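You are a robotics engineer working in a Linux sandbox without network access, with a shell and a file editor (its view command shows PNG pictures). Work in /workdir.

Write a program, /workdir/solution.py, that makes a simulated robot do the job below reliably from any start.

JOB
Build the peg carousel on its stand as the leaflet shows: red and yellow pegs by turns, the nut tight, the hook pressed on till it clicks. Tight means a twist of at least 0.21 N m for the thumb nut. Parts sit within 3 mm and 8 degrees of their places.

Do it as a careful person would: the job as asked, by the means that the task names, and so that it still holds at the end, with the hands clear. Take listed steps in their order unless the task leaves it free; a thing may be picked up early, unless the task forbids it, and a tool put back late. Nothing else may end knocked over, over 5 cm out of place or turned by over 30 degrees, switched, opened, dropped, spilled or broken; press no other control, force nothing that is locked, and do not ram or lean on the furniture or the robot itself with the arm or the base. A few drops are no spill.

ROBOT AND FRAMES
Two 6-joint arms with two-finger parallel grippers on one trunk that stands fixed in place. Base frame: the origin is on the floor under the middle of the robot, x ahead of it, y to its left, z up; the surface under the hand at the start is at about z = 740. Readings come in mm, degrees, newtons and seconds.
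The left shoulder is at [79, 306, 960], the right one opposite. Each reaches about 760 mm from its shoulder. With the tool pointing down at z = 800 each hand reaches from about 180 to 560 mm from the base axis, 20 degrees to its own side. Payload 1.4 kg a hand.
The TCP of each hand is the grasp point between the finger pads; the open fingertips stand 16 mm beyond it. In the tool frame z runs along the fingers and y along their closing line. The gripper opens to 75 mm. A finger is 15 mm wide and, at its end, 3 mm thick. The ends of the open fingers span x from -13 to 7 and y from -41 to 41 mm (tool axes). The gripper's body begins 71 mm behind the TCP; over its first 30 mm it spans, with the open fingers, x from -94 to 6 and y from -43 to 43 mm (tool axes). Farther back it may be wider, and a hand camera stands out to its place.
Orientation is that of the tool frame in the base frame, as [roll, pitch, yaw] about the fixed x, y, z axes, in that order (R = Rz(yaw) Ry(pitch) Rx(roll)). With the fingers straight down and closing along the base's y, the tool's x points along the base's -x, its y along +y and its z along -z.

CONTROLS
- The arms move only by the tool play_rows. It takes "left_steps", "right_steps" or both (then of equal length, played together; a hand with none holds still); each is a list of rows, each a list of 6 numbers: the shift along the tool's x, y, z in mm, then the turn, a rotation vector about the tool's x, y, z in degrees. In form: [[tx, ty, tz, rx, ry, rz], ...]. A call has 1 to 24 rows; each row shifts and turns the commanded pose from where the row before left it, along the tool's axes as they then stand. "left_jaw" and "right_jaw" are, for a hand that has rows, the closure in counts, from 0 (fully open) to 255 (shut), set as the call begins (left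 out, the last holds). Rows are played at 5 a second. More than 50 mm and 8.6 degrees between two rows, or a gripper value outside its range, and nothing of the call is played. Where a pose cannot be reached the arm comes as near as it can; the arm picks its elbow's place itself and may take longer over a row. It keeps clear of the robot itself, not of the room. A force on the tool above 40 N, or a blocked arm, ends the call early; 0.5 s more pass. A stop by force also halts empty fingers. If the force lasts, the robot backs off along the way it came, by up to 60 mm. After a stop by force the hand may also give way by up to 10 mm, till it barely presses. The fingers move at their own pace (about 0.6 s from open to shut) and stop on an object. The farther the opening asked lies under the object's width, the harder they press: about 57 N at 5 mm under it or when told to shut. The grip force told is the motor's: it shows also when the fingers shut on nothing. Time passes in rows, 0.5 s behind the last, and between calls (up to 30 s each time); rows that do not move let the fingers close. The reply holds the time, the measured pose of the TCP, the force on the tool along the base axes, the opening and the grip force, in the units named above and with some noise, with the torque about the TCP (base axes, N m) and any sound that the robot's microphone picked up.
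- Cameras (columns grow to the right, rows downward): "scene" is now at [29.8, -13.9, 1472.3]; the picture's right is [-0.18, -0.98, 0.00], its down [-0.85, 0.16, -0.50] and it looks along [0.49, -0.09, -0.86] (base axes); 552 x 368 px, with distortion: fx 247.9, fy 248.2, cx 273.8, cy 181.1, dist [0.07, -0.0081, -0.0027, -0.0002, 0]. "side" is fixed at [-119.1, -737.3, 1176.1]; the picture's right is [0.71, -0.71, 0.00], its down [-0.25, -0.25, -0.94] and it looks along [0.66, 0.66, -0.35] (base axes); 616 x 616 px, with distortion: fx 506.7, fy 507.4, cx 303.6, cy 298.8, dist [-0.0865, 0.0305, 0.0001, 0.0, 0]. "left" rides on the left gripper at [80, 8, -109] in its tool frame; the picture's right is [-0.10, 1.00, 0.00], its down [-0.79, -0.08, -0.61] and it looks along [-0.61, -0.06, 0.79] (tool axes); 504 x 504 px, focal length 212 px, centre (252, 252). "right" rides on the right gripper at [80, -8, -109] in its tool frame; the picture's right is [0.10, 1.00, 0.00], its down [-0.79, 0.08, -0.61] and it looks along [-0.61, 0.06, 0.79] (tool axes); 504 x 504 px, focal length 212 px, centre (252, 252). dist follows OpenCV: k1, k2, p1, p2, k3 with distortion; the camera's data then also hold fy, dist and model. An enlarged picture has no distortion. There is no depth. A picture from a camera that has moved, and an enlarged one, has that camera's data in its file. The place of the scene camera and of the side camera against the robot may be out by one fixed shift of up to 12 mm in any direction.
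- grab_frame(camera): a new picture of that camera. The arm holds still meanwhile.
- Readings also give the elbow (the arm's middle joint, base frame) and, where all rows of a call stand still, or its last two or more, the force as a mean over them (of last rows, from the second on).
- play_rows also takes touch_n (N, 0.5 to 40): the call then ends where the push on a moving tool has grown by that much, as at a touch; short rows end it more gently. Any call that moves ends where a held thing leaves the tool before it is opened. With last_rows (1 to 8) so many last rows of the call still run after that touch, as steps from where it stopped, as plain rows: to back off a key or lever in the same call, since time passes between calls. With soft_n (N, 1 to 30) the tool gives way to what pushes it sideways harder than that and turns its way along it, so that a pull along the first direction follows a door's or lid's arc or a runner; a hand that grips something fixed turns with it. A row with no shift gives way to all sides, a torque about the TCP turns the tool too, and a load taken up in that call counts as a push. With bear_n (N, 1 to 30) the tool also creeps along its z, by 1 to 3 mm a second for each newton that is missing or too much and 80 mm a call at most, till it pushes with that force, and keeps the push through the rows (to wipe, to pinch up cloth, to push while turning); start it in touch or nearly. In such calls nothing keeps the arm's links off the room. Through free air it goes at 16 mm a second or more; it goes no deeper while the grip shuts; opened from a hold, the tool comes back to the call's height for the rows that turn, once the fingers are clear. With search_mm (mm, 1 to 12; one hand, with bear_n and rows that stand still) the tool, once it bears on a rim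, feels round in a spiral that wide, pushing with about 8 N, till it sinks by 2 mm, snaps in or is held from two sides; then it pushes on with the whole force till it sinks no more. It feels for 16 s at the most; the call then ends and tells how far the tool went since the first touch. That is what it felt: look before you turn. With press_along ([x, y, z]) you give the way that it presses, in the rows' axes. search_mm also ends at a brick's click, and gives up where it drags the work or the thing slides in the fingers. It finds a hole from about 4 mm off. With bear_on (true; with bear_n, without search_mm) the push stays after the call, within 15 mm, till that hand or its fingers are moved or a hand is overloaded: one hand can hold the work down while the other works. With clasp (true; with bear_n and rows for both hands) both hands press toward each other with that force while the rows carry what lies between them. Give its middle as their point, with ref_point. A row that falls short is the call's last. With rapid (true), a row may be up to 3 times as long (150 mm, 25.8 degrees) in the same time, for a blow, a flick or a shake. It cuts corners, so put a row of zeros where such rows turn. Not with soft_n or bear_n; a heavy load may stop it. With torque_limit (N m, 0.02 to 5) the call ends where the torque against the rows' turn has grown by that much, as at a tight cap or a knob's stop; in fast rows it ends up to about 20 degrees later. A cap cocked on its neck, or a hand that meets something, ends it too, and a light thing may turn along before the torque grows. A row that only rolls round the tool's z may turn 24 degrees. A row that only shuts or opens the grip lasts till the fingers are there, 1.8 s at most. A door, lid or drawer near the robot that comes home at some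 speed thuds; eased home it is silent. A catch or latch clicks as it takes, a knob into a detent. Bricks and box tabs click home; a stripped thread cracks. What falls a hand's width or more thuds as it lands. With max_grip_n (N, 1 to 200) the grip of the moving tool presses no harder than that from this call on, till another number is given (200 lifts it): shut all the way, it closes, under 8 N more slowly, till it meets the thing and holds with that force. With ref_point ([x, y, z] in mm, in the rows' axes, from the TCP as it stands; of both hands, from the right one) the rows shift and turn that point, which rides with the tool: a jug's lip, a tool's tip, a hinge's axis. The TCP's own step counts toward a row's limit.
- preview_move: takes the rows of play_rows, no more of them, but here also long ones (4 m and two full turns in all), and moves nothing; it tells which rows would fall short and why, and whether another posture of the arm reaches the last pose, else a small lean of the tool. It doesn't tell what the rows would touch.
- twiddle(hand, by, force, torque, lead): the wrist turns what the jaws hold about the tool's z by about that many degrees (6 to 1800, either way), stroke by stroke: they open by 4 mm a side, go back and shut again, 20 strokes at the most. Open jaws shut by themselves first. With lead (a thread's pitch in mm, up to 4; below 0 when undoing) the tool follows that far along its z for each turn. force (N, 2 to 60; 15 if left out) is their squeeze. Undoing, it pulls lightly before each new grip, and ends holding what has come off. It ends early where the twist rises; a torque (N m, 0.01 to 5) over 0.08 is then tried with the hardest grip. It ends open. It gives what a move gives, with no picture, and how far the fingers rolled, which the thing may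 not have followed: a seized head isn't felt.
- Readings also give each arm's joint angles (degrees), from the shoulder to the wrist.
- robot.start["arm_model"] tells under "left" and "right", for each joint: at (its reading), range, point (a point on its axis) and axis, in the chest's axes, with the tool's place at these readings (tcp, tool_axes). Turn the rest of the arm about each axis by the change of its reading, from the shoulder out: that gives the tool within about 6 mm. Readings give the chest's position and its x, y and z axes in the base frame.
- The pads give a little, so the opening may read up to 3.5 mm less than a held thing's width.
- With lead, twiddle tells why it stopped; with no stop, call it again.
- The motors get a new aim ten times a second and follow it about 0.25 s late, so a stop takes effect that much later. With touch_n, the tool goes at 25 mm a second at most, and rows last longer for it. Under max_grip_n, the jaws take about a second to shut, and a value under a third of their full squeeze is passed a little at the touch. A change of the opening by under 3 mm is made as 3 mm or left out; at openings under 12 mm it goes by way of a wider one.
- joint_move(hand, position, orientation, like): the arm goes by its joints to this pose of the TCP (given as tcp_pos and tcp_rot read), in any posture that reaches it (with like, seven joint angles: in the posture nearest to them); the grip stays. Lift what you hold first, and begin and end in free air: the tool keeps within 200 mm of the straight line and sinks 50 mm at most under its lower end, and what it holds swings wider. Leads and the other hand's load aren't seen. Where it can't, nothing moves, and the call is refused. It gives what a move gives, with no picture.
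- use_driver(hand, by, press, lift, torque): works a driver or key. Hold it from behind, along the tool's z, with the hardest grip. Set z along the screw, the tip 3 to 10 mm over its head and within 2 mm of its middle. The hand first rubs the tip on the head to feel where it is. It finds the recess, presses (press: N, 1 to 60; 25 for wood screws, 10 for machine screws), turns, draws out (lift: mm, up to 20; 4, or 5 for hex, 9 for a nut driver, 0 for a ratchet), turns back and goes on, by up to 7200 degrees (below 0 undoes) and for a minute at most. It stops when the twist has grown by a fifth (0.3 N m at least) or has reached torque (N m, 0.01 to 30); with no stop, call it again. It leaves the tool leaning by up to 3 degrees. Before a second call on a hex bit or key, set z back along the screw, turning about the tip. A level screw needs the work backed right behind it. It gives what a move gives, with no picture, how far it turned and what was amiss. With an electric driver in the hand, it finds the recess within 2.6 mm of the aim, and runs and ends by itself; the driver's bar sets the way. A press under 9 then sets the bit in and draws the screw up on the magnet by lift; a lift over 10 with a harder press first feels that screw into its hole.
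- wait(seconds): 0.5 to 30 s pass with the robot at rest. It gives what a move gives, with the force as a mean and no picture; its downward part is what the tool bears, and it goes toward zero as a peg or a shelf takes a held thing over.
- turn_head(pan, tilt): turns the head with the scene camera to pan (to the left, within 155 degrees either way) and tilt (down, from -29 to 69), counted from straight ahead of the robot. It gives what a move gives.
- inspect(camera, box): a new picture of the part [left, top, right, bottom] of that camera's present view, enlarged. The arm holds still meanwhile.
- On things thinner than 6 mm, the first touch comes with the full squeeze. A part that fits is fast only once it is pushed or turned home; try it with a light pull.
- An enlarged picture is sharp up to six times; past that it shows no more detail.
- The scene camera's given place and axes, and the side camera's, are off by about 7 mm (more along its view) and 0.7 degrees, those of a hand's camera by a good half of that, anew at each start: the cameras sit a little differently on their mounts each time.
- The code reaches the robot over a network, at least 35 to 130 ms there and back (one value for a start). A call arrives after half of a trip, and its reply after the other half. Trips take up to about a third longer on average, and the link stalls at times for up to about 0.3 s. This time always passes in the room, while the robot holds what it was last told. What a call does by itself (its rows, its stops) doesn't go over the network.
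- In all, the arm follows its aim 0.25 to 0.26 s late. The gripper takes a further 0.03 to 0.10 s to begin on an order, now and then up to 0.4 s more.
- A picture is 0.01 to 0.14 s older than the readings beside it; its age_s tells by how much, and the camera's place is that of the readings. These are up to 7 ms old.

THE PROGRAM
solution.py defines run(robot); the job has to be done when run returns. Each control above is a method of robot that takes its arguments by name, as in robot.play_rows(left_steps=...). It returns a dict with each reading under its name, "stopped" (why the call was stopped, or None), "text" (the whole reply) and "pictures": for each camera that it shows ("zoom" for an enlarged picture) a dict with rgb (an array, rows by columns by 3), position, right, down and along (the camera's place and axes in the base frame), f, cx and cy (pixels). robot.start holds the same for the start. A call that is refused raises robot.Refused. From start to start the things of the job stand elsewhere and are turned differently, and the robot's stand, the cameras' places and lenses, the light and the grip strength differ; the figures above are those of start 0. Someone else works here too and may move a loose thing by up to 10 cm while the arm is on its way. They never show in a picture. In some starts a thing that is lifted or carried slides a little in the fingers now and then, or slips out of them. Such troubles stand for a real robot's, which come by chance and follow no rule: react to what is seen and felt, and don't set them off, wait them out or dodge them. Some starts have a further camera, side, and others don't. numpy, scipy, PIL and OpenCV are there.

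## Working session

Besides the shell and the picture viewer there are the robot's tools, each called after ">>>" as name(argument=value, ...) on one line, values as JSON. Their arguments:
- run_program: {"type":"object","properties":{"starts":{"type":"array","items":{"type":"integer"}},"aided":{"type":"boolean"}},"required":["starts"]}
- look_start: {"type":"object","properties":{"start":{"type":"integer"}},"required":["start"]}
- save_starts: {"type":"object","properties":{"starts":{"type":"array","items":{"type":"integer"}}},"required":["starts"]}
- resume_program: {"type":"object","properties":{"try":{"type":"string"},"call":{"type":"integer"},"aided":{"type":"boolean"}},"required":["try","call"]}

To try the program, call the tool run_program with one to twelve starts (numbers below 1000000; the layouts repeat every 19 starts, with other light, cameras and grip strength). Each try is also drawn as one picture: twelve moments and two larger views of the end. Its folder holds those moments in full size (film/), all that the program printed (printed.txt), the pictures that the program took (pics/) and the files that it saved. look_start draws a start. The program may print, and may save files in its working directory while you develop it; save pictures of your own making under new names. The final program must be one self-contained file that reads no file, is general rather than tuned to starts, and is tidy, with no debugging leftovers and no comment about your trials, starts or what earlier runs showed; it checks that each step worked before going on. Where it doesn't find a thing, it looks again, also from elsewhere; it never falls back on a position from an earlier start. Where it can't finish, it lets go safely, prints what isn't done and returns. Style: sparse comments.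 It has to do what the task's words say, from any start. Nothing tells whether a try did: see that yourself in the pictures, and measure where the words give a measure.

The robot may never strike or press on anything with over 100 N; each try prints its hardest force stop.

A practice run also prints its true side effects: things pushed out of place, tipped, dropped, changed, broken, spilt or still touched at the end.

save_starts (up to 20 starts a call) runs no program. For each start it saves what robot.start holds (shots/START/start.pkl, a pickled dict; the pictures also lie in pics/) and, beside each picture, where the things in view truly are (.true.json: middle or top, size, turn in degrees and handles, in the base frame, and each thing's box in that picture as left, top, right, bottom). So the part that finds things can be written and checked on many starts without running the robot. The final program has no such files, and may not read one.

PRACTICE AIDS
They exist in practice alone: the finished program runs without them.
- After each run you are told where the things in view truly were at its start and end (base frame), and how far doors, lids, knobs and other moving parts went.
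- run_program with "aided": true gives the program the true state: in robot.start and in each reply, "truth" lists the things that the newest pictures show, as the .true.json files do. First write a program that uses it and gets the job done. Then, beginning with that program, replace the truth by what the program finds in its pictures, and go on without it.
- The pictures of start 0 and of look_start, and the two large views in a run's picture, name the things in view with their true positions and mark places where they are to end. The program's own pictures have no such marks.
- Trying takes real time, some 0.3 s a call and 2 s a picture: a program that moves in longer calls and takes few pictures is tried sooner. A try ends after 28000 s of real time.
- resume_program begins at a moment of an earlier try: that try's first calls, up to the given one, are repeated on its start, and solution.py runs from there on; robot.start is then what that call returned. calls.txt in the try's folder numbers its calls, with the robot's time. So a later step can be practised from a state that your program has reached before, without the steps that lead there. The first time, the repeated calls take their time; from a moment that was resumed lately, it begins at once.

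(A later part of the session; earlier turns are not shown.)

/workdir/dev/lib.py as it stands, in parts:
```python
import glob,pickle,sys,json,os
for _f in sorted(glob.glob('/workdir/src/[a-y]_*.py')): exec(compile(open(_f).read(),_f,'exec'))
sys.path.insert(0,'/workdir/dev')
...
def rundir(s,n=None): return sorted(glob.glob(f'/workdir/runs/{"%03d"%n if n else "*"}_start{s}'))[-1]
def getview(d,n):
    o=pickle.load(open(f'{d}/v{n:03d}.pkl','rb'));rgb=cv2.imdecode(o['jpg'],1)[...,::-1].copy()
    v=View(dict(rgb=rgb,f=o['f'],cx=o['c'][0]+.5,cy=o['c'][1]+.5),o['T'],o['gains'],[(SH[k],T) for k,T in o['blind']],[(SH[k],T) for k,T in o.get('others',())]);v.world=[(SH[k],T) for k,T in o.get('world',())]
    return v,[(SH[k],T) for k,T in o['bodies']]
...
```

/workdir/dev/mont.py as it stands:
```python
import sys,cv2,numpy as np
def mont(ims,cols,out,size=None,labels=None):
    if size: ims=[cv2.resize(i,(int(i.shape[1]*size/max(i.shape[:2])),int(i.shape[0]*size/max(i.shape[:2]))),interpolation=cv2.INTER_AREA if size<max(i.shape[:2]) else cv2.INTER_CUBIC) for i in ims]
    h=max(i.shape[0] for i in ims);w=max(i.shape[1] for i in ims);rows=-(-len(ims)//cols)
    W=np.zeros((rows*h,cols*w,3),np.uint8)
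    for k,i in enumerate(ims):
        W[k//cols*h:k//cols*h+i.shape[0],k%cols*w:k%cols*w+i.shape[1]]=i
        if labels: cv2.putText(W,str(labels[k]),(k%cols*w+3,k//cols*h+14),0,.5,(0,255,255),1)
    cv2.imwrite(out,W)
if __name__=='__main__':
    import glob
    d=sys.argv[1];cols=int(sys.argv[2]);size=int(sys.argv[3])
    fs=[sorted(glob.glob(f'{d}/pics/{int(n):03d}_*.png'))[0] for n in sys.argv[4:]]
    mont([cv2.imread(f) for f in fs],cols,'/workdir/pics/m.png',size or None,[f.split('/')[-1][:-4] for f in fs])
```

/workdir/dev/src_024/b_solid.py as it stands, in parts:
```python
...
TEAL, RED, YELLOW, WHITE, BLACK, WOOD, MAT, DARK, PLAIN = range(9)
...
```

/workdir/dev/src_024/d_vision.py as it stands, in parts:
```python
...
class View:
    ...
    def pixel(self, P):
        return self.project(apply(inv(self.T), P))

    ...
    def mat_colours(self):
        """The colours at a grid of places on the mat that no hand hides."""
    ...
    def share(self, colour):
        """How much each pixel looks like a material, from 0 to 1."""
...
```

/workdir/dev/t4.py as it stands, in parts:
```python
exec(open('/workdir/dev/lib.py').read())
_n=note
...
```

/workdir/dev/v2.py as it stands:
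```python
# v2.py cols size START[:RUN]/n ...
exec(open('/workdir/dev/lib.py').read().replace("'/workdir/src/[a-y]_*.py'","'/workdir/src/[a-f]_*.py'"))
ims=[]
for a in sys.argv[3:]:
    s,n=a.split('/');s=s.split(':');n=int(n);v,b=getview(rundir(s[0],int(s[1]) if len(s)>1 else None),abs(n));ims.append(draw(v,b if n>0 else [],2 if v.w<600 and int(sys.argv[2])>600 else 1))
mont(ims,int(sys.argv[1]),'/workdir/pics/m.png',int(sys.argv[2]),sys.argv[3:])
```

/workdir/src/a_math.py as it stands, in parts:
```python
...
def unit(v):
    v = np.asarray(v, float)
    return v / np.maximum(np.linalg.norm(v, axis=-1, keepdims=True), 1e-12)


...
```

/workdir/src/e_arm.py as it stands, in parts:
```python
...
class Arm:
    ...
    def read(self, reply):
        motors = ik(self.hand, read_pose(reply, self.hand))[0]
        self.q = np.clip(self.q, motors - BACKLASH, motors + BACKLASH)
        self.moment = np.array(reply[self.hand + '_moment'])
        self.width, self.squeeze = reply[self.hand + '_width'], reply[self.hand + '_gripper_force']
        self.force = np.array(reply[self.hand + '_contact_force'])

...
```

```bash
cd /workdir && for s in 0 1 2 3 4 5 6 7 9 11 15 17; do echo "== $s  $(grep STATE runs/026_start$s/out.txt | tail -1)"; grep -E " TROUBLE|Error|!!" runs/026_start$s/out.txt | grep -v "heard: .*snap" | cut -c1-110 | awk '{k=$0; sub(/^[0-9]+ [0-9]+s /,"",k); if(k==p){c++}else{if(c)print "    x" c " more"; c=0; print} p=k} END{if(c)print "    x" c " more"}' | head -12; done
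```

```text
== 0  1280 1914s STATE 1280 real 3473 
415 690s TROUBLE the fingers do not get round a arm 
    x1 more
520 826s TROUBLE no way on with a arm 
526 838s !! play_rows stopped in row 7 (left hand): the arm was blocked (hand on something outside); the comma
527 839s TROUBLE the left hand stopped short: stopped in row 7 (left hand): the arm was blocked (hand on somet
854 1341s TROUBLE the nut is not seen on the stud 
    x11 more
1118 1699s TROUBLE the fingers do not get round the nut 
1140 1727s TROUBLE the nut is not seen on the stud 
    x7 more
== 1  1105 1704s STATE 1105 real 3437 
== 2  1063 1633s STATE 1063 real 3550 
39 86s TROUBLE a arm is not where it was 
693 1068s TROUBLE the fingers do not get round a hook 
== 3  1120 1706s STATE 1120 real 3277 
287 470s !! play_rows None ['right hand out of reach, approached as far as the arm can: row 12 (row 12: the ar
289 472s TROUBLE the right hand stopped short: out of reach 
391 627s TROUBLE a nut is not where it was 
596 920s !! play_rows stopped in row 19 (left hand): the held thing left the tool; the commanded pose is now t
597 920s !! joint_move stopped (left hand): the held thing left the tool; the commanded pose is now the measur
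597 920s TROUBLE the left hand stopped short: stopped in row 19 (left hand): the held thing left the tool; the
627 985s TROUBLE the nut is not seen on the stud 
    x3 more
726 1160s !! play_rows stopped in row 14 (left hand): the held thing left the tool; the commanded pose is now 
727 1161s TROUBLE the left hand stopped short: stopped in row 14 (left hand): the held thing left the tool; th
933 1466s TROUBLE the fingers do not get round a red 
    x1 more
== 4  1236 1766s STATE 1236 real 3434 
611 1009s TROUBLE the nut is not seen on the stud 
    x7 more
891 1379s TROUBLE the fingers do not get round the nut 
916 1407s TROUBLE the nut is not seen on the stud 
    x6 more
1132 1644s TROUBLE the fingers do not get round the nut 
1216 1745s !! play_rows None ['left hand out of reach, approached as far as the arm can: row 3 (row 3: the arm
1218 1747s TROUBLE the left hand stopped short: out of reach 
1219 1748s !! play_rows None ['left hand out of reach, approached as far as the arm can: row 3 (row 3: the arm
1221 1750s TROUBLE the left hand stopped short: out of reach 
1222 1752s !! play_rows None ['left hand out of reach, approached as far as the arm can: row 3 (row 3: the arm
1224 1753s TROUBLE the left hand stopped short: out of reach 
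== 5  866 1398s STATE 866 real 2936 
259 465s !! play_rows None ['right hand out of reach, approached as far as the arm can: row 15 (row 15: the ar
261 467s TROUBLE the right hand stopped short: out of reach 
543 914s TROUBLE the fingers missed a part 
== 6  274 486s STATE 274 real 966 
259 444s TROUBLE no free way 
    x23 more
290 526s !! play_rows None ['right hand out of reach, approached as far as the arm can: row 12 (row 12: the ar
292 528s TROUBLE the right hand stopped short: out of reach 
== 7  876 1422s STATE 876 real 2636 
172 309s TROUBLE a arm is not where it was 
314 514s TROUBLE the fingers missed a part 
    x3 more
411 644s TROUBLE a arm is not where it was 
    x1 more
453 704s TROUBLE the fingers missed a part 
    x3 more
564 848s TROUBLE a arm is not where it was 
587 881s TROUBLE the fingers missed a part 
    x2 more
655 977s TROUBLE a arm is not where it was 
682 1024s !! play_rows None ['right hand out of reach, approached as far as the arm can: row 12 (row 12: the a
== 9  718 956s STATE 718 real 2326 
100 184s TROUBLE a arm is not where it was 
    x2 more
569 948s TROUBLE the fingers missed a part 
578 956s TROUBLE no arm is seen 
    x20 more
== 11  1043 1387s STATE 1043 real 2491 
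419 674s TROUBLE the nut is not seen on the stud 
    x24 more
== 15  1079 1810s STATE 1079 real 3720 
218 395s !! play_rows None ['right hand out of reach, approached as far as the arm can: row 20 (row 20: the ar
220 397s TROUBLE the right hand stopped short: out of reach 
917 1534s TROUBLE a hand does not see what the other offers 
    x1 more
== 17  758 1321s STATE 758 real 2872 
50 91s TROUBLE no way on with a yellow 
363 619s TROUBLE no free way 
    x7 more
402 690s !! play_rows None ['right hand out of reach, approached as far as the arm can: row 17 (row 17: the ar
404 691s TROUBLE the right hand stopped short: out of reach 
758 1321s TROUBLE no free way 
    x14 more
```

```bash
cd /workdir && for s in 11 0 4 3; do echo "== $s"; grep -E " (stroke|refit nut|regrip|TROUBLE the nut)" runs/026_start$s/out.txt | cut -c1-175 | head -9; done; echo; grep -E " (stroke|refit nut|regrip|twist|turned)" runs/026_start1/out.txt | cut -c1-150 | tail -32
```

```text
== 11
387 627s refit nut [  0.59   0.59 131.  ] [ 0.24  0.23  0.33 -0.44  0.47 -0.02]  [v121]
409 654s stroke left [ -5.69   0.    19.3    0.   155.     0.  ] 50.0 -110.0 
416 672s refit nut [  0.85   0.23 174.  ] [ 0.6   0.16 -0.51 -0.13  0.15 -0.01]  [v134]
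419 674s refit nut [  0.27   0.16 172.  ] [ 0.04  0.16  0.23 -0.14  0.07 -0.  ]  [v136]
419 674s TROUBLE the nut is not seen on the stud 
436 686s stroke left [ -5.69   0.    19.3    0.   155.     0.  ] 50.0 -110.0 
442 699s refit nut [  0.89   0.21 174.  ] [ 0.29  0.11 -0.03  0.    0.03 -0.01]  [v139]
445 701s refit nut [  0.28   0.16 173.  ] [-0.14  0.37 -0.13 -0.16  0.07 -0.  ]  [v141]
445 701s TROUBLE the nut is not seen on the stud 
== 0
116 204s refit nut [  0.51   0.55 135.  ] [ 0.27 -0.27  0.1  -0.51  0.07 -0.04]  [v036]
756 1203s refit nut [  0.76   0.54 139.  ] [ 0.13 -0.4   0.41  0.25  0.48  0.01]  [v202]
783 1234s stroke right [-10.32   0.    18.18   0.   135.     0.  ] 90.0 -50.0 
789 1249s refit nut [  0.81   0.3  166.  ] [ 0.07  0.4   0.32 -0.47  0.09  0.01]  [v215]
792 1252s refit nut [  0.66   0.16 142.  ] [-0.04  0.07 -0.02  0.29  0.19  0.01]  [v217]
796 1256s regrip gap 9.62 False [-0.04  0.59  0.38  0.18  0.    0.1 ] [ 0.06  0.62 -0.54  0.19  0.02  0.05] 28.6 6.2 
801 1266s refit nut [  0.59   0.15 140.  ] [-0.27  0.05 -0.61  0.36  0.25  0.01]  [v219]
808 1272s regrip gap 9.01 False [-0.36  0.24 -0.7   0.05  0.2   0.23] [-0.28  0.27 -2.61  0.1   0.08  0.13] 28.1 15.2 
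813 1282s refit nut [  0.49   0.14 141.  ] [0.13 0.12 0.35 0.3  0.19 0.  ]  [v221]
== 4
84 143s refit nut [  0.55   0.46 139.  ] [-0.18  0.37 -0.18 -0.48  0.2   0.01]  [v024]
463 795s refit nut [  0.74   0.49 140.  ] [-0.1  -0.83  0.16  0.4   0.25 -0.03]  [v151]
487 824s stroke left [ -8.13   0.    18.99   0.   145.     0.  ] 45.0 -100.0 
493 839s refit nut [  0.83   0.19 170.  ] [ 0.63  0.25 -0.16 -0.51  0.54  0.01]  [v164]
496 841s refit nut [  0.83   0.4  168.  ] [ 0.07  0.12  0.21 -0.22  0.26  0.01]  [v166]
504 849s regrip gap 9.20 False [ 0.5  -0.62 -0.12 -0.32 -0.45 -0.13] [-0.19 -0.13 -0.2  -0.24 -0.34 -0.12] 27.6 13.6 
509 860s refit nut [  0.77   0.36 169.  ] [-0.04  0.36 -0.94 -0.23  0.38  0.02]  [v168]
512 863s regrip gap 8.26 False [-0.01  0.2  -0.43 -0.01 -0.04 -0.03] [ 0.15  0.09 -0.52 -0.03 -0.08 -0.06] 27.6 11.8 
517 874s refit nut [  0.85   0.39 155.  ] [ 0.2   0.14 -0.38 -0.3   0.3   0.  ]  [v170]
== 3
411 652s refit nut [  0.56   0.52 127.  ] [ 0.32  0.13 -0.34  0.5   0.51 -0.02]  [v128]
434 678s stroke left [-10.32   0.    18.18   0.   135.     0.  ] 35.0 -105.0 
440 692s refit nut [  0.88   0.34 165.  ] [ 0.06  0.41  0.06 -0.25  0.4   0.02]  [v141]
443 694s refit nut [  0.67   0.17 143.  ] [-0.08  0.06  0.3   0.23 -0.21  0.01]  [v143]
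451 701s regrip gap 9.32 False [ 0.35 -0.04  0.33 -0.17 -0.19 -0.07] [ 0.01  0.35 -0.58 -0.07 -0.1  -0.02] 27.8 13.3 
456 711s refit nut [  0.66   0.19 141.  ] [-0.19  0.25 -0.72  0.17 -0.08  0.  ]  [v145]
457 713s regrip gap 8.60 False [ 0.45 -0.49  0.3  -0.06  0.02  0.02] [ 0.02 -0.07 -0.99 -0.02  0.05 -0.03] 28.2 14.7 
462 722s refit nut [  0.63   0.17 141.  ] [ 0.06  0.3  -0.63  0.13 -0.25 -0.01]  [v147]
464 725s regrip gap 7.97 False [-0.68 -0.53  0.06 -0.13 -0.04  0.05] [-0.56 -0.59 -2.67 -0.16 -0.07  0.17] 28.5 11.2 

597 943s twist 94.5 -0.04 [ 0.66  0.66  0.94  0.12 -0.22  0.43] 27.5 
598 944s twist 84.5 0.02 [ 1.06  0.37  0.61  0.14 -0.3   0.18] 27.5 
599 945s twist 74.5 -0.02 [ 1.56  0.5   0.43 -0.03 -0.11  0.29] 27.5 
600 946s twist 64.5 0.05 [ 1.88  0.5   0.87  0.14 -0.17  0.43] 27.5 
601 947s twist 54.5 0.03 [ 1.93  0.21  0.47  0.11 -0.13  0.48] 27.5 
602 948s twist 44.5 -0.01 [ 2.08  0.03  0.67  0.23 -0.31  0.29] 27.5 
603 949s twist 34.5 0.05 [ 2.24 -0.09  0.52  0.22 -0.39  0.09] 27.4 
604 950s twist 24.5 -0.02 [ 2.2  -0.54  0.02  0.2  -0.3   0.33] 27.4 
605 951s twist 14.5 -0.01 [ 2.42 -1.1   0.13  0.01 -0.47  0.26] 27.4 
606 952s twist 4.5 0.07 [ 2.35 -1.35  0.18  0.02 -0.47  0.39] 27.4 
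607 953s twist -5.5 0.03 [ 2.07 -1.44  0.28 -0.05 -0.41 -0.02] 27.4 
608 954s twist -15.5 -0.01 [ 1.98 -2.   -0.02 -0.11 -0.52  0.2 ] 27.4 
609 955s twist -25.5 0.00 [ 2.12 -1.54 -0.09 -0.43 -0.34  0.21] 27.4 
610 956s twist -35.5 0.00 [ 1.85 -1.81 -0.04 -0.38 -0.38  0.19] 27.4 
611 957s twist -45.5 -0.03 [ 1.63 -1.86  0.68 -0.59 -0.34  0.39] 27.4 
612 958s twist -55.5 -0.02 [ 0.64 -1.99  0.7  -0.78 -0.39  0.56] 27.4 
613 959s twist -60.0 0.02 [ 0.69 -2.55 -0.38 -0.63  0.09  0.08] 27.4 
617 965s refit nut [ 0.83  0.67 88.  ] [ 0.09 -0.3  -0.55  0.22  0.08  0.01]  [v180]
618 966s regrip gap -0.59 True [-0.2   0.25  0.67 -0.02 -0.07 -0.08] [ 0.75  0.8   1.61  0.14 -0.33 -0.14] 27.8 36.3 
619 967s twist 101.5 0.00 [ 0.71  0.9   1.35  0.14 -0.11  0.63] 27.8 
620 968s twist 98.0 -0.01 [ 0.76  0.58  1.52  0.15 -0.18  0.43] 27.8 
621 968s twist 94.5 -0.01 [ 0.9   0.53  1.58  0.13 -0.26  0.86] 27.8 
622 969s twist 84.5 0.12 [ 0.9   0.76  0.64  0.26 -0.17  0.97] 27.8 
623 970s twist 81.0 0.01 [ 1.33  0.75  1.58  0.13 -0.2   1.14] 27.8 
624 971s twist 77.5 0.09 [ 1.22  0.7   1.25  0.19 -0.26  1.12] 27.8 
625 972s twist 67.5 0.22 [ 1.36  0.64  1.19  0.2  -0.41  1.73] 27.8 
626 973s twist 64.0 0.21 [ 1.63  1.47  1.17 -0.03 -0.76  1.86] 27.7 
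627 974s twist 60.5 0.16 [ 2.32  1.06  1.28  0.22 -0.39  1.52] 27.4 
628 974s twist 57.0 0.19 [ 2.06  0.74  1.13  0.39 -0.56  1.88] 27.4 
629 975s twist 53.5 0.31 [ 2.31  0.83  0.66  0.12 -0.65  2.27] 27.3 
630 976s twist 50.0 0.33 [ 2.65  1.12  1.11 -0.01 -0.83  2.58] 27.2 
631 977s twist 46.5 0.35 [ 2.79  0.99  0.92 -0.11 -0.79  2.94] 27.1 
```

```bash
cd /workdir && export OMP_NUM_THREADS=1; grep -E "refit nut|TROUBLE the nut" runs/026_start4/out.txt | sed -n 10,18p | cut -c1-120;  grep -E "refit nut|TROUBLE the nut" runs/026_start0/out.txt | sed -n 6,12p | cut -c1-120; python dev/v2.py 4 400 11:26/134 11:26/136 11:26/-136 0:26/217 0:26/-221 4:26/168 1:26/180 3:26/-147
```

```text
567 944s refit nut [  0.82   0.42 149.  ] [ 0.15  0.09 -0.65 -0.26  0.28  0.01]  [v178]
576 959s refit nut [  0.87   0.42 149.  ] [ 0.13  0.04 -0.43 -0.31  0.25 -0.01]  [v180]
586 974s refit nut [  0.8    0.34 150.  ] [ 0.1   0.02 -0.64 -0.26  0.17 -0.  ]  [v182]
603 995s refit nut [  0.83   0.41 152.  ] [-0.21  0.15 -0.89 -0.21  0.26  0.02]  [v184]
611 1009s refit nut [  0.19   0.19 151.  ] [ 0.11 -0.08 -0.45 -0.1   0.1  -0.  ]  [v186]
611 1009s TROUBLE the nut is not seen on the stud 
634 1036s refit nut [  0.81   0.17 158.  ] [ 0.18 -0.05 -1.23 -0.11  0.15  0.  ]  [v189]
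637 1038s refit nut [  0.16   0.16 156.  ] [-0.01  0.13  0.59 -0.11  0.11  0.  ]  [v191]
637 1038s TROUBLE the nut is not seen on the stud 
813 1282s refit nut [  0.49   0.14 141.  ] [0.13 0.12 0.35 0.3  0.19 0.  ]  [v221]
821 1295s refit nut [  0.43   0.19 139.  ] [-0.19 -0.09 -1.65  0.17  0.02  0.01]  [v223]
830 1309s refit nut [  0.54   0.13 140.  ] [ 0.33  0.12 -0.57  0.28  0.14 -0.  ]  [v225]
840 1323s refit nut [  0.5    0.13 139.  ] [ 0.04  0.09 -0.64  0.37  0.22  0.  ]  [v227]
854 1341s refit nut [  0.26   0.21 139.  ] [ 0.04  0.02 -0.6   0.01 -0.   -0.  ]  [v229]
854 1341s TROUBLE the nut is not seen on the stud 
872 1368s refit nut [  0.85   0.31 152.  ] [ 0.04  0.15 -0.51 -0.4   0.13  0.02]  [v232]
```

View /workdir/pics/m.png

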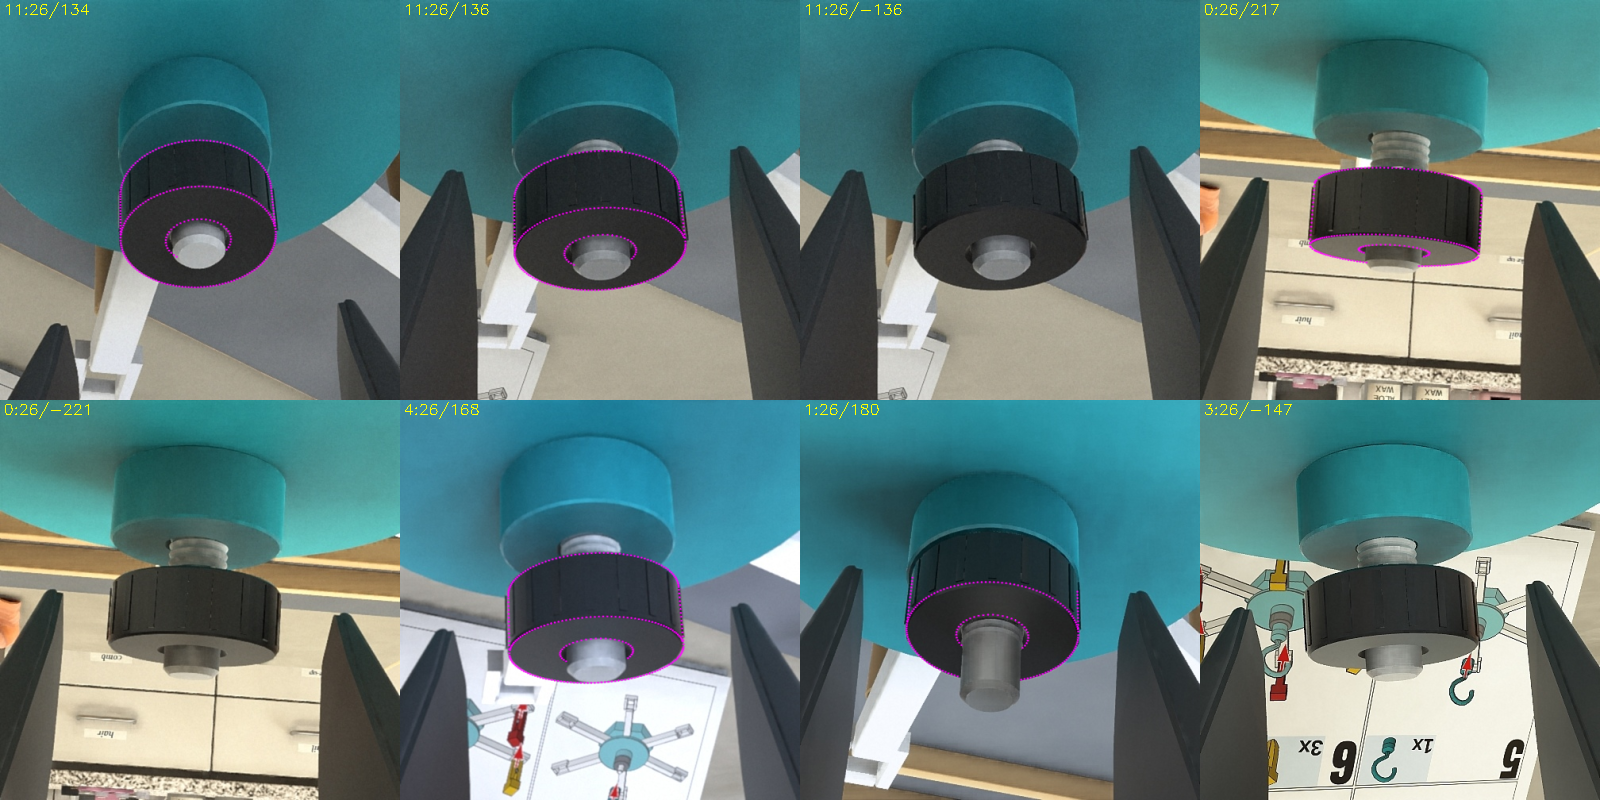

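```bash
cd /workdir && cat src/d_vision.py
```

```text
# ---------------------------------------------------------------- pictures and edge fitting

def ramp(x, zero, one):
    return np.clip((x - zero) / (one - zero), 0, 1)


def camera_pose(picture):
    u, _, vt = np.linalg.svd(np.c_[picture['right'], picture['down'], picture['along']])
    return pose(u @ vt, picture['position'])


class View:
    """A picture without distortion, with its camera's pose T in the kit frame.

    blind are the bodies that ride with the camera, in its frame, and others those of the other hand."""

    def __init__(self, picture, T, gains=(1, 1, 1), blind=(), others=()):
        self.rgb, self.f, self.T, self.blind, self.others = picture['rgb'], picture['f'], T, list(blind), list(others)
        self.c = np.array([picture['cx'], picture['cy']]) - 0.5
        self.h, self.w = self.rgb.shape[:2]
        self.image = cv2.GaussianBlur(self.rgb.astype(np.float32), (0, 0), 0.7)
        self.balance(gains)

    def balance(self, gains):
        self.gains, self.maps = np.asarray(gains, np.float32), {}

    def project(self, C):
        return self.f * C[..., :2] / np.maximum(C[..., 2:], 1.0) + self.c

    def pixel(self, P):
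        return self.project(apply(inv(self.T), P))

    def inside(self, uv, margin=3):
        return (uv > margin).all(-1) & (uv[..., 0] < self.w - 1 - margin) & (uv[..., 1] < self.h - 1 - margin)

    def ray(self, uv):
        d = (np.asarray(uv, float) - self.c) / self.f
        return np.concatenate([d, np.ones(d.shape[:-1] + (1,))], -1) @ self.T[:3, :3].T

    def on_plane(self, uv, z):
        d = self.ray(uv)
        return self.T[:3, 3] + d * ((z - self.T[2, 3]) / np.minimum(d[..., 2:], -1e-3))

    def mat_colours(self):
        """The colours at a grid of places on the mat that no hand hides."""
        P = np.array([[x, y, 0] for x in np.linspace(*MAT_X, 42)[2:-2] for y in np.linspace(*MAT_Y, 90)[2:-2]])
        C = apply(inv(self.T), P)
        C = C[(C[:, 2] > 30) & self.inside(self.project(C))]
        C = C[~self.blocked(C)]
        u, v = np.round(self.project(C)).astype(int).T
        colours = self.image[v, u]
        return colours[np.ptp(colours * self.gains, axis=1) < 0.27 * colours.max(1)]

    def blocked(self, C):
        """Which points (camera frame) the things that ride with the camera hide."""
        hidden = np.zeros(len(C), bool)
        for shape, M in self.blind:
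            Mi = inv(M)
            hidden |= shape.hides(apply(Mi, C), Mi[:3, 3], 1.5)
        return hidden

    def share(self, colour):
        """How much each pixel looks like a material, from 0 to 1."""
        if 'hsv' not in self.maps:
            clipped = ramp(self.image.min(2, keepdims=True), 215, 250)
            hsv = cv2.cvtColor(self.image * (self.gains + (1 - self.gains) * clipped), cv2.COLOR_RGB2HSV)
            mat = self.mat_colours()
            level = np.percentile(mat.mean(1), 45) if len(mat) > 12 else 115.0
            self.maps['hsv'] = hsv[..., 0], hsv[..., 1], hsv[..., 2], level
        if colour not in self.maps:
            h, s, v, level = self.maps['hsv']
            neutral = ramp(s, 0.24, 0.14)
            self.maps[colour] = {
                TEAL: lambda: ramp(np.abs(h - 182), 38, 26) * ramp(s, 0.2, 0.42),
                RED: lambda: ramp(np.abs(wrap(h)), 17, 11) * ramp(s, 0.3, 0.5),
                YELLOW: lambda: ramp(h, 38, 43) * ramp(h + 50 * s, 65, 72) * ramp(h, 80, 70) * ramp(s, 0.19, 0.26),
                WOOD: lambda: ramp(h, 14, 22) * ramp(h + 50 * s, 72, 65) * ramp(s + ramp(v, 190, 225) * 0.1, 0.2, 0.3),
                WHITE: lambda: ramp(s - ramp(v, 1.6 * level, 2 * level) * 0.03, 0.135, 0.085)
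                * ramp(v, min(1.15 * level, 200), min(1.45 * level, 230)),
                BLACK: lambda: ramp(s, 0.45, 0.3) * (0.75 * ramp(v / level, 0.92, 0.68) + 0.25 * ramp(v / level, 0.5, 0.38)),
                DARK: lambda: ramp(s, 0.45, 0.3) * ramp(v, 1.1 * level, 0.8 * level),
                MAT: lambda: neutral * ramp(v, 1.5 * level, 1.25 * level),
                PLAIN: lambda: np.ones_like(v),
            }[colour]().astype(np.float32)
        return self.maps[colour]

    def shaded(self, colour):
        """This view with a material's test relaxed for faces that the light doesn't reach."""
        share, view = self.share(colour), copy.copy(self)
        _, s, v, _ = self.maps['hsv']
        shade = 0.5 * ramp(s, 0.3, 0.2) * ramp(v, 45, 70) if colour == WHITE else 0.8 * ramp(v, 55, 35)
        view.maps = {**self.maps, colour: np.maximum(share, shade).astype(np.float32)}
        return view


def sample(image, uv):
    uv = uv.astype(np.float32)
    return cv2.remap(image, uv[..., 0], uv[..., 1], cv2.INTER_LINEAR, borderMode=cv2.BORDER_REPLICATE)


def visible_edges(view, shape, T, others=(), most=500):
    """Indices of the shape's edge points that the view should show, and which of them are on its outline."""
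    M = inv(view.T) @ T
    eye = inv(M)[:3, 3]
    ray = unit(eye - shape.P)
    a, b = (ray * shape.n1).sum(1), (ray * shape.n2).sum(1)
    rim = (a * b < 0) | (shape.flat & (shape.colour == MAT))
    C = apply(M, shape.P)
    k = np.flatnonzero(((a * b < 0) | (shape.sharp & (a > 0.08) & (b > 0.08))) & (C[:, 2] > 25)
                       & view.inside(view.project(C)))
    seen = np.minimum(shape.spacing[k] * view.f / C[k, 2] * np.linalg.norm(np.cross(ray[k], shape.tangent[k]), axis=1), 6)
    k = k[np.diff(np.floor(np.cumsum(seen) / max(2.0, seen.sum() / (1.4 * most))), prepend=0) > 0]
    k = k[~shape.hides(shape.P[k], eye, -0.05)]
    k = k[~view.blocked(C[k])]
    for other, To in [*others, *view.others]:
        N = inv(To) @ T
        P, e = apply(N, shape.P[k]), apply(N, eye)
        if len(k) and near_segment(other.centre, P.mean(0), e) < other.radius + np.ptp(P, axis=0).max():
            k = k[~other.hides(P, e)]
    return k, rim[k]


def near_segment(p, a, b):
    t = np.clip((p - a) @ (b - a) / max((b - a) @ (b - a), 1e-9), 0, 1)
    return np.linalg.norm(a + t * (b - a) - p)


class Matches:
    """For edge points of a shape, the likeliest picture edges across them."""

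    def __init__(self, view, shape, T, seen, reach):
        k, self.rim = seen
        self.view, self.P, self.reach = view, shape.P[k], reach
        self.empty = len(k) < 4
        if self.empty:
            return
        M = inv(view.T) @ T
        self.uv = view.project(apply(M, self.P))
        t = unit(view.project(apply(M, self.P + 0.1 * shape.tangent[k])) - self.uv)
        n = np.c_[-t[:, 1], t[:, 0]]
        out = view.project(apply(M, self.P + 0.1 * shape.outward[k])) - self.uv
        self.n = n * np.where((out * n).sum(1) < 0, -1, 1)[:, None]
        step = max(0.5, reach / 16)
        pad = int(np.ceil(2.5 / step))
        s = np.arange(-round(reach / step) - pad, round(reach / step) + pad + 1) * step
        line = self.uv[:, None] + self.n[:, None] * s[:, None]
        profile = sum(sample(view.image, line + o * t[:, None]) for o in (-1.5, 0, 1.5)) / 3
        w = max(1, round(1 / step))
        slope = np.linalg.norm(np.roll(profile, -w, 1) - np.roll(profile, w, 1), axis=2) / 2
        slope *= np.clip(125 / (profile.mean(2) + 10), 1, 2.2)
        like = np.ones_like(slope)
        for colour in np.unique(shape.colour[k]):
            rows = shape.colour[k] == colour
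            like[rows] = sample(view.share(colour), line[rows])
        inner, outer = np.roll(like, pad, 1), np.roll(like, -pad, 1)
        fits = np.where(self.rim[:, None], (0.12 + 0.88 * inner) * (1 - 0.55 * outer), 0.7 * (0.1 + 0.9 * inner * outer))
        before, after = np.roll(slope, 1, 1), np.roll(slope, -1, 1)
        strength = fits * ramp(slope, 2.5, 12) * (0.6 + 0.4 * ramp(slope, 12, 45)) * ((slope >= before) & (slope > after))
        strength[:, :pad] = strength[:, -pad:] = 0
        place = s + step * np.clip(0.5 * (before - after) / np.minimum(before - 2 * slope + after, -1e-6), -1, 1)
        best = np.argsort(-strength * np.exp(-0.5 * (s / reach) ** 2), axis=1)[:, :3]
        self.offsets, self.strengths = np.take_along_axis(place, best, 1), np.take_along_axis(strength, best, 1)

    def residuals(self, M, scale):
        """Points in the camera frame, their pixel gradients, residuals and weights for the camera-from-shape pose M."""
        C = apply(M, self.P)
        d = self.offsets - ((self.view.project(C) - self.uv) * self.n).sum(1)[:, None]
        w = self.strengths / (1 + (d / scale) ** 2) ** 2
        best = w.argmax(1)[:, None]
        g = self.view.f * self.n / C[:, 2:]
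        g = np.c_[g, -(g * C[:, :2]).sum(1) / C[:, 2]]
        return C, g, np.take_along_axis(d, best, 1)[:, 0], np.take_along_axis(w, best, 1)[:, 0]

    def tally(self, M):
        """How many outline points there are, and how many outline and inner points have an edge close by."""
        if self.empty:
            return np.zeros(3)
        met = np.minimum(self.residuals(M, 1.5)[3] / 0.4, 1)
        return np.array([self.rim.sum(), met[self.rim].sum(), met[~self.rim].sum()])


def spread(shift, turn, axes=np.eye(3)):
    """Information matrix of independent errors in place (mm) and turn (degrees) along some axes."""
    R = np.kron(np.eye(2), axes[:3, :3])
    return R @ np.diag(1 / np.r_[np.broadcast_to(shift, 3), np.broadcast_to(turn, 3)].astype(float) ** 2) @ R.T


def doubt_of(shift, turn, axes=np.eye(3)):
    """The covariance of such errors."""
    return np.linalg.inv(spread(shift, turn, axes))


def nudged(T, x, pivot):
    return shifted(turned(T, from_vec(x)[:3, :3], pivot), x[:3])


def offset_from(T, T0, point):
    """Shift of a point of T and turn, against T0, in the outer frame's axes."""
    return np.r_[apply(T, point) - apply(T0, point), to_vec(T @ inv(T0))[3:]]


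def solve_pose(groups, T, point, priors, scales, edge_error):
    """Gauss-Newton on a pose T. groups(T) yields matches, their camera-from-shape pose, the camera's pose and a sign."""
    H = np.eye(6) * 1e-6
    for scale in scales:
        pivot = apply(T, point)
        H, b = np.eye(6) * 1e-6, np.zeros(6)
        for T0, info in priors:
            H, b = H + info, b - info @ offset_from(T, T0, point)
        for m, M, camera, sign in groups(T):
            if m.empty:
                continue
            C, g, d, w = m.residuals(M, scale)
            g = sign * g @ camera[:3, :3].T
            J = np.c_[g, np.radians(np.cross(apply(camera, C) - pivot, g))]
            w = w / (edge_error * max(scale, 0.8)) ** 2
            H, b = H + J.T @ (J * w[:, None]), b + J.T @ (w * d)
        T = nudged(T, np.linalg.solve(H, b), pivot)
    return T, H


def scales_for(reach):
    return np.maximum(np.array([0.8, 0.6, 0.4, 0.3, 0.25]) * reach, 0.7)


def fit_body(views, shape, T, priors, reaches, others=()):
    """Fit a shape's pose to views.

    Returns the pose, its information matrix, and the support of outline and inner edges with the outline's length."""
    for reach in reaches:
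        found = [Matches(v, shape, T, visible_edges(v, shape, T, others, 300), reach) for v in views]
        T, H = solve_pose(lambda X: [(m, inv(m.view.T) @ X, m.view.T, 1) for m in found],
                          T, shape.centre, priors, scales_for(reach), 3.0)
    tally = sum(m.tally(inv(m.view.T) @ T) for m in found)
    return T, H, np.r_[tally[1:] / max(tally[0], 12), tally[0]]


def fuse(views, shape, T, doubt, start, hiding, error):
    """Fit a pose to views in turn, each with a small error of its own. hiding(T) tells what may hide the shape.

    Returns the pose and, for each view, the pose as it shows there, its edge support and how well it is in sight."""
    fits = {}
    for view in views:
        centre = apply(T, shape.centre)
        ray = centre - view.T[:3, 3]
        axes, distance = swing(EZ, unit(ray)), np.linalg.norm(ray)
        total = doubt + doubt_of([error, error, 0.012 * distance], [0.8, 0.8, 0.3], axes)
        aside = np.sqrt(np.diag(axes.T @ total[:3, :3] @ axes)[:2].max())
        aside += 0.6 * shape.radius * np.radians(np.sqrt(np.diag(total)[3:].max()))
        reaches = [r for r in (24, 14, 8) if r < 2.5 * aside * view.f / distance]
        X = start
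        for some in filter(None, (reaches, [5, 3])):
            X, H, support = fit_body([view], shape, X, [(T, np.linalg.inv(total))], some, hiding(X))
        fits[view] = X, support[0], min(support[2] / 50, 1)
        if support[0] > 0.42 and support[2] > 15:
            gain = doubt @ np.linalg.inv(total)
            start = T = nudged(T, gain @ offset_from(X, T, shape.centre), centre)
            doubt = doubt - gain @ (total - np.linalg.inv(H)) @ gain.T
    return T, fits


def fit_camera(view, bodies, others, point, priors, reaches):
    """Fit a view's camera pose to bodies of known pose. Returns its information matrix and the edge support."""
    for reach in reaches:
        found = [(Matches(view, s, T, visible_edges(view, s, T, [b for b in bodies if b[0] is not s] + list(others),
                                                    700 if s is STAND else 250), reach), T) for s, T in bodies]
        view.T, H = solve_pose(lambda X: [(m, inv(X) @ T, X, -1) for m, T in found],
                               view.T, point, priors, scales_for(reach), 3.0)
    tally = sum(m.tally(inv(view.T) @ T) for m, T in found)
    return H, tally[1] / max(tally[0], 1), tally[0]


def silhouette(view, shape, T, origin=(0, 0), size=None, scale=1.0):
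    """The shape's mask in a window of the view."""
    mask = np.zeros(size or (view.h, view.w), np.uint8)
    M = inv(view.T) @ T
    for s in shape.solids:
        C = apply(M, s.points)
        if C[:, 2].min() > 5:
            uv = (view.project(C) + 0.5 - origin) * scale - 0.5
            cv2.fillConvexPoly(mask, cv2.convexHull(np.round(np.clip(uv, -4000, 4000) * 8).astype(np.int32)), 1, shift=3)
    return mask
```

```bash
cd /workdir && export OMP_NUM_THREADS=1; cat > /tmp/a.py <<'E'
exec(open('/workdir/dev/lib.py').read().replace("'/workdir/src/[a-y]_*.py'","'/workdir/src/[a-f]_*.py'"))
for s,ns in ((11,(133,134,135,136)),(4,(185,186)),(0,(228,229))):
  for n in ns:
    v,b=getview(rundir(s,26),n);v.share(BLACK);p=v.pixel(np.array([0,0,103.])+unit((v.T[:3,3])*[1,1,0])*14).astype(int)
    print(s,n,v.w,'f %.0f'%v.f,'level %.0f'%v.maps['hsv'][3],len(v.mat_colours()),v.image[p[1],p[0]])
E
python /tmp/a.py; grep -B4 "TROUBLE the fingers do not get round the nut" runs/026_start4/out.txt runs/026_start0/out.txt | cut -c18-190; echo; grep -B7 -A3 "^259 444s TROUBLE no free" runs/026_start6/out.txt | head -12 | cut -c1-190; echo;  grep -B5 -A1 "^363 619s TROUBLE no free" runs/026_start17/out.txt | head -7| cut -c1-190; grep -B5 -A1 "^758 1321s TROUBLE no free" runs/026_start17/out.txt | head -8| cut -c1-190
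```

```text
11 133 504 f 212 level 114 1373 [31.35 39.82 42.59]
11 134 504 f 1068 level 114 153 [30.96 38.32 40.53]
11 135 504 f 212 level 109 1244 [32.62 37.84 40.2 ]
11 136 504 f 1058 level 42 81 [34.05 39.05 43.03]
4 185 504 f 212 level 108 1041 [37.85 44.38 52.09]
4 186 504 f 1068 level 47 27 [55.34 62.26 71.82]
0 228 504 f 212 level 127 957 [38.64 40.4  35.21]
0 229 504 f 1068 level 59 219 [45.42 46.42 40.42]
ut.txt-876 1360s regrip gap 1.29 False [-0.04 -0.47 -0.64  0.11 -0.21  0.01] [-0.26 -0.64  0.45  0.02 -0.16  0.02] 27.9 14.3 
ut.txt-877 1365s turned 150.0 [-3.88 -2.58 -4.44 -0.03  1.34 -0.04] [-7.   0.5  0.6] [-0.04 -0.05  0.05] 27.9 
ut.txt-880 1371s look left sup 0.73 0.73 n 1095 tries 0 doubt 2 [ 0.2   0.03  0.24 -0.01 -0.11  0.03]  [v241]
ut.txt-881 1371s refit nut [  0.77   0.42 147.  ] [ 0.09 -0.29 -0.66 -0.08  0.19 -0.01]  [v242]
ut.txt:891 1379s TROUBLE the fingers do not get round the nut 

ut.txt-1118 1632s look left sup 0.80 0.80 n 1248 tries 0 doubt 3 [ 0.15 -0.03  0.15 -0.01 -0.03 -0.04]  [v281]
ut.txt-1119 1632s refit nut [ 0.84  0.48 85.  ] [-0.15 -0.01 -1.29  0.29 -0.15 -0.01]  [v282]
ut.txt-1121 1635s look left sup 0.78 0.78 n 1105 tries 0 doubt 3 [-0.19  0.06 -0.14  0.11 -0.07 -0.01]  [v283]
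ut.txt-1122 1635s refit nut [  0.56   0.49 147.  ] [ 0.11  0.1   0.6  -0.24  0.34 -0.02]  [v284]
ut.txt:1132 1644s TROUBLE the fingers do not get round the nut 

ut.txt-1104 1688s look right sup 0.72 0.72 n 1229 tries 0 doubt 3 [-0.02  0.19  0.48 -0.04 -0.03 -0.07]  [v286]
ut.txt-1105 1688s refit nut [  0.86   0.22 155.  ] [-0.02  0.21 -0.07 -0.28  0.07 -0.01]  [v287]
ut.txt-1107 1690s look right sup 0.73 0.73 n 1008 tries 0 doubt 3 [ 0.21  0.09  0.22 -0.01  0.   -0.13]  [v288]
ut.txt-1108 1690s refit nut [  0.41   0.23 141.  ] [ 0.03 -0.1   0.52  0.01  0.07 -0.01]  [v289]
ut.txt:1118 1699s TROUBLE the fingers do not get round the nut 

246 430s examine arm mean 0.86 sup 0.86 0 [0.7  1.49 0.06 0.51 0.89 0.52]  [v075]
255 440s at 0.6 [ 0.4  -0.68  0.11 -0.01 -0.09 -0.08] [-3.4 -0.3 -0.3] 
256 440s refit arm [  0.86   0.11 226.  ] [ 1.07  0.6   0.63 -0.06  0.7   0.14]  [v076]
257 442s grip width 11.3 of 16.2 [-0.25 -1.43  0.14  0.   -0.89 -0.16] 
259 444s held arm ['0.77', '0.46'] [  0.16  -3.71   0.95 -17.74  -2.21   4.4 ] 0.77 1.0  [v077]
259 444s plan arm held  left stop 1.8 cpu 0.3 
259 444s travel left 16 13.0 [-35.  29. 109.  38.   6.  65.] 
259 444s TROUBLE no free way 
259 444s STATE 259 real 863 
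259 444s plan arm held aside left stop 1.9 cpu 0.5 
259 444s travel left 37 13.0 [-20.  27. 114.  41.  -8. -95.] 
259 444s TROUBLE no free way 

359 615s refit arm [  0.82   0.   110.  ] [ 0.01 -1.11 -0.26  0.85 -0.16 -0.08]  [v112]
361 617s grip width 11.2 of 12.0 [-1.29  1.39  1.16 -0.71  0.4   0.02] 
363 619s held arm ['0.80'] [-0.64 -0.12 -0.38 -0.57 -0.16  0.24] 0.80 1.0  [v113]
363 619s plan arm held  left fit 0.1 cpu 0.0 
363 619s travel left 23 15.0 [-14.  13. 120.  38.  -6. -44.] 
363 619s TROUBLE no free way 
363 619s STATE 363 real 1208 
754 1318s at 0.9 [ 0.87 -0.33 -0.57 -0.04 -0.19  0.06] [0.1 1.5 2.6] 
756 1319s grip width 7.3 of 7.6 [ 0.36 -0.13  0.69 -0.01 -0.13  0.06] 
758 1321s held hook ['0.82'] [-0.55  0.6   1.51  1.21  0.83  0.62] 0.82 1.0  [v204]
758 1321s plan hook held  left pass 2.5 cpu 0.9 
758 1321s travel left 30 17.9 [-17.  27. 115.  45.  41. -73.] 
758 1321s TROUBLE no free way 
758 1321s STATE 758 real 2839 
758 1321s plan hook held aside left stop 2.6 cpu 0.5 
```

```bash
cd /workdir && for s in 3 5 6 7 15 17 4; do grep -B1 -m1 "out of reach, appr" runs/026_start$s/out.txt | cut -c1-420; done; grep -B3 -A1 "the arm was blocked" runs/026_start0/out.txt | head -5 | cut -c1-220
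```

```text
285 461s travel right 36 -8.2 [  9.  30.  86.  58. -44. -75.] 
287 470s !! play_rows None ['right hand out of reach, approached as far as the arm can: row 12 (row 12: the arm would meet the other arm; short by 8.0 mm and 2.0 degrees)'] 
257 456s travel right 40 -6.2 [ 34.  45.  62.  55. -42. -65.] 
259 465s !! play_rows None ['right hand out of reach, approached as far as the arm can: row 15 (row 15: the arm would meet the other arm; short by 10.0 mm and 2.0 degrees)'] 
288 517s travel right 37 -6.4 [ 13.  26.  92.  46. -47. -70.] 
290 526s !! play_rows None ['right hand out of reach, approached as far as the arm can: row 12 (row 12: the arm would meet the other arm; short by 9.0 mm and 2.0 degrees)'] 
680 1015s travel right 36 -7.7 [ 15.  27.  90.  47. -42. -67.] 
682 1024s !! play_rows None ['right hand out of reach, approached as far as the arm can: row 12 (row 12: the arm would meet the other arm; short by 8.0 mm and 1.0 degrees)'] 
216 385s travel right 44 -13.7 [ 23.  28. 106.   8. -52. -93.] 
218 395s !! play_rows None ['right hand out of reach, approached as far as the arm can: row 20 (row 20: the arm would meet the other arm; short by 4.0 mm and 1.0 degrees)'] 
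400 680s travel right 41 -8.7 [ 42.  40.  71.  43. -41. -53.] 
402 690s !! play_rows None ['right hand out of reach, approached as far as the arm can: row 17 (row 17: the arm would meet the other arm; short by 14.0 mm and 2.0 degrees)'] 
1215 1743s travel left 48 -0.7 [ 95. -10. 105.  80.   0.   0.] 
1216 1745s !! play_rows None ['left hand out of reach, approached as far as the arm can: row 3 (row 3: the arm would meet the other arm; short by 11.0 mm and 1.0 degrees)'] 
522 829s look left sup 0.70 0.70 n 666 tries 0 doubt 4 [-1.99  0.84 -1.48 -0.04 -0.06 -0.1 ]  [v142]
522 829s held arm ['0.47', '0.35'] [  0.45   4.19   0.66  24.09  -0.03 -14.03] 0.47 1.0  [v143]
523 833s relax left 
526 838s !! play_rows stopped in row 7 (left hand): the arm was blocked (hand on something outside); the commanded pose is now the measured one [] 
526 838s relax left 
```

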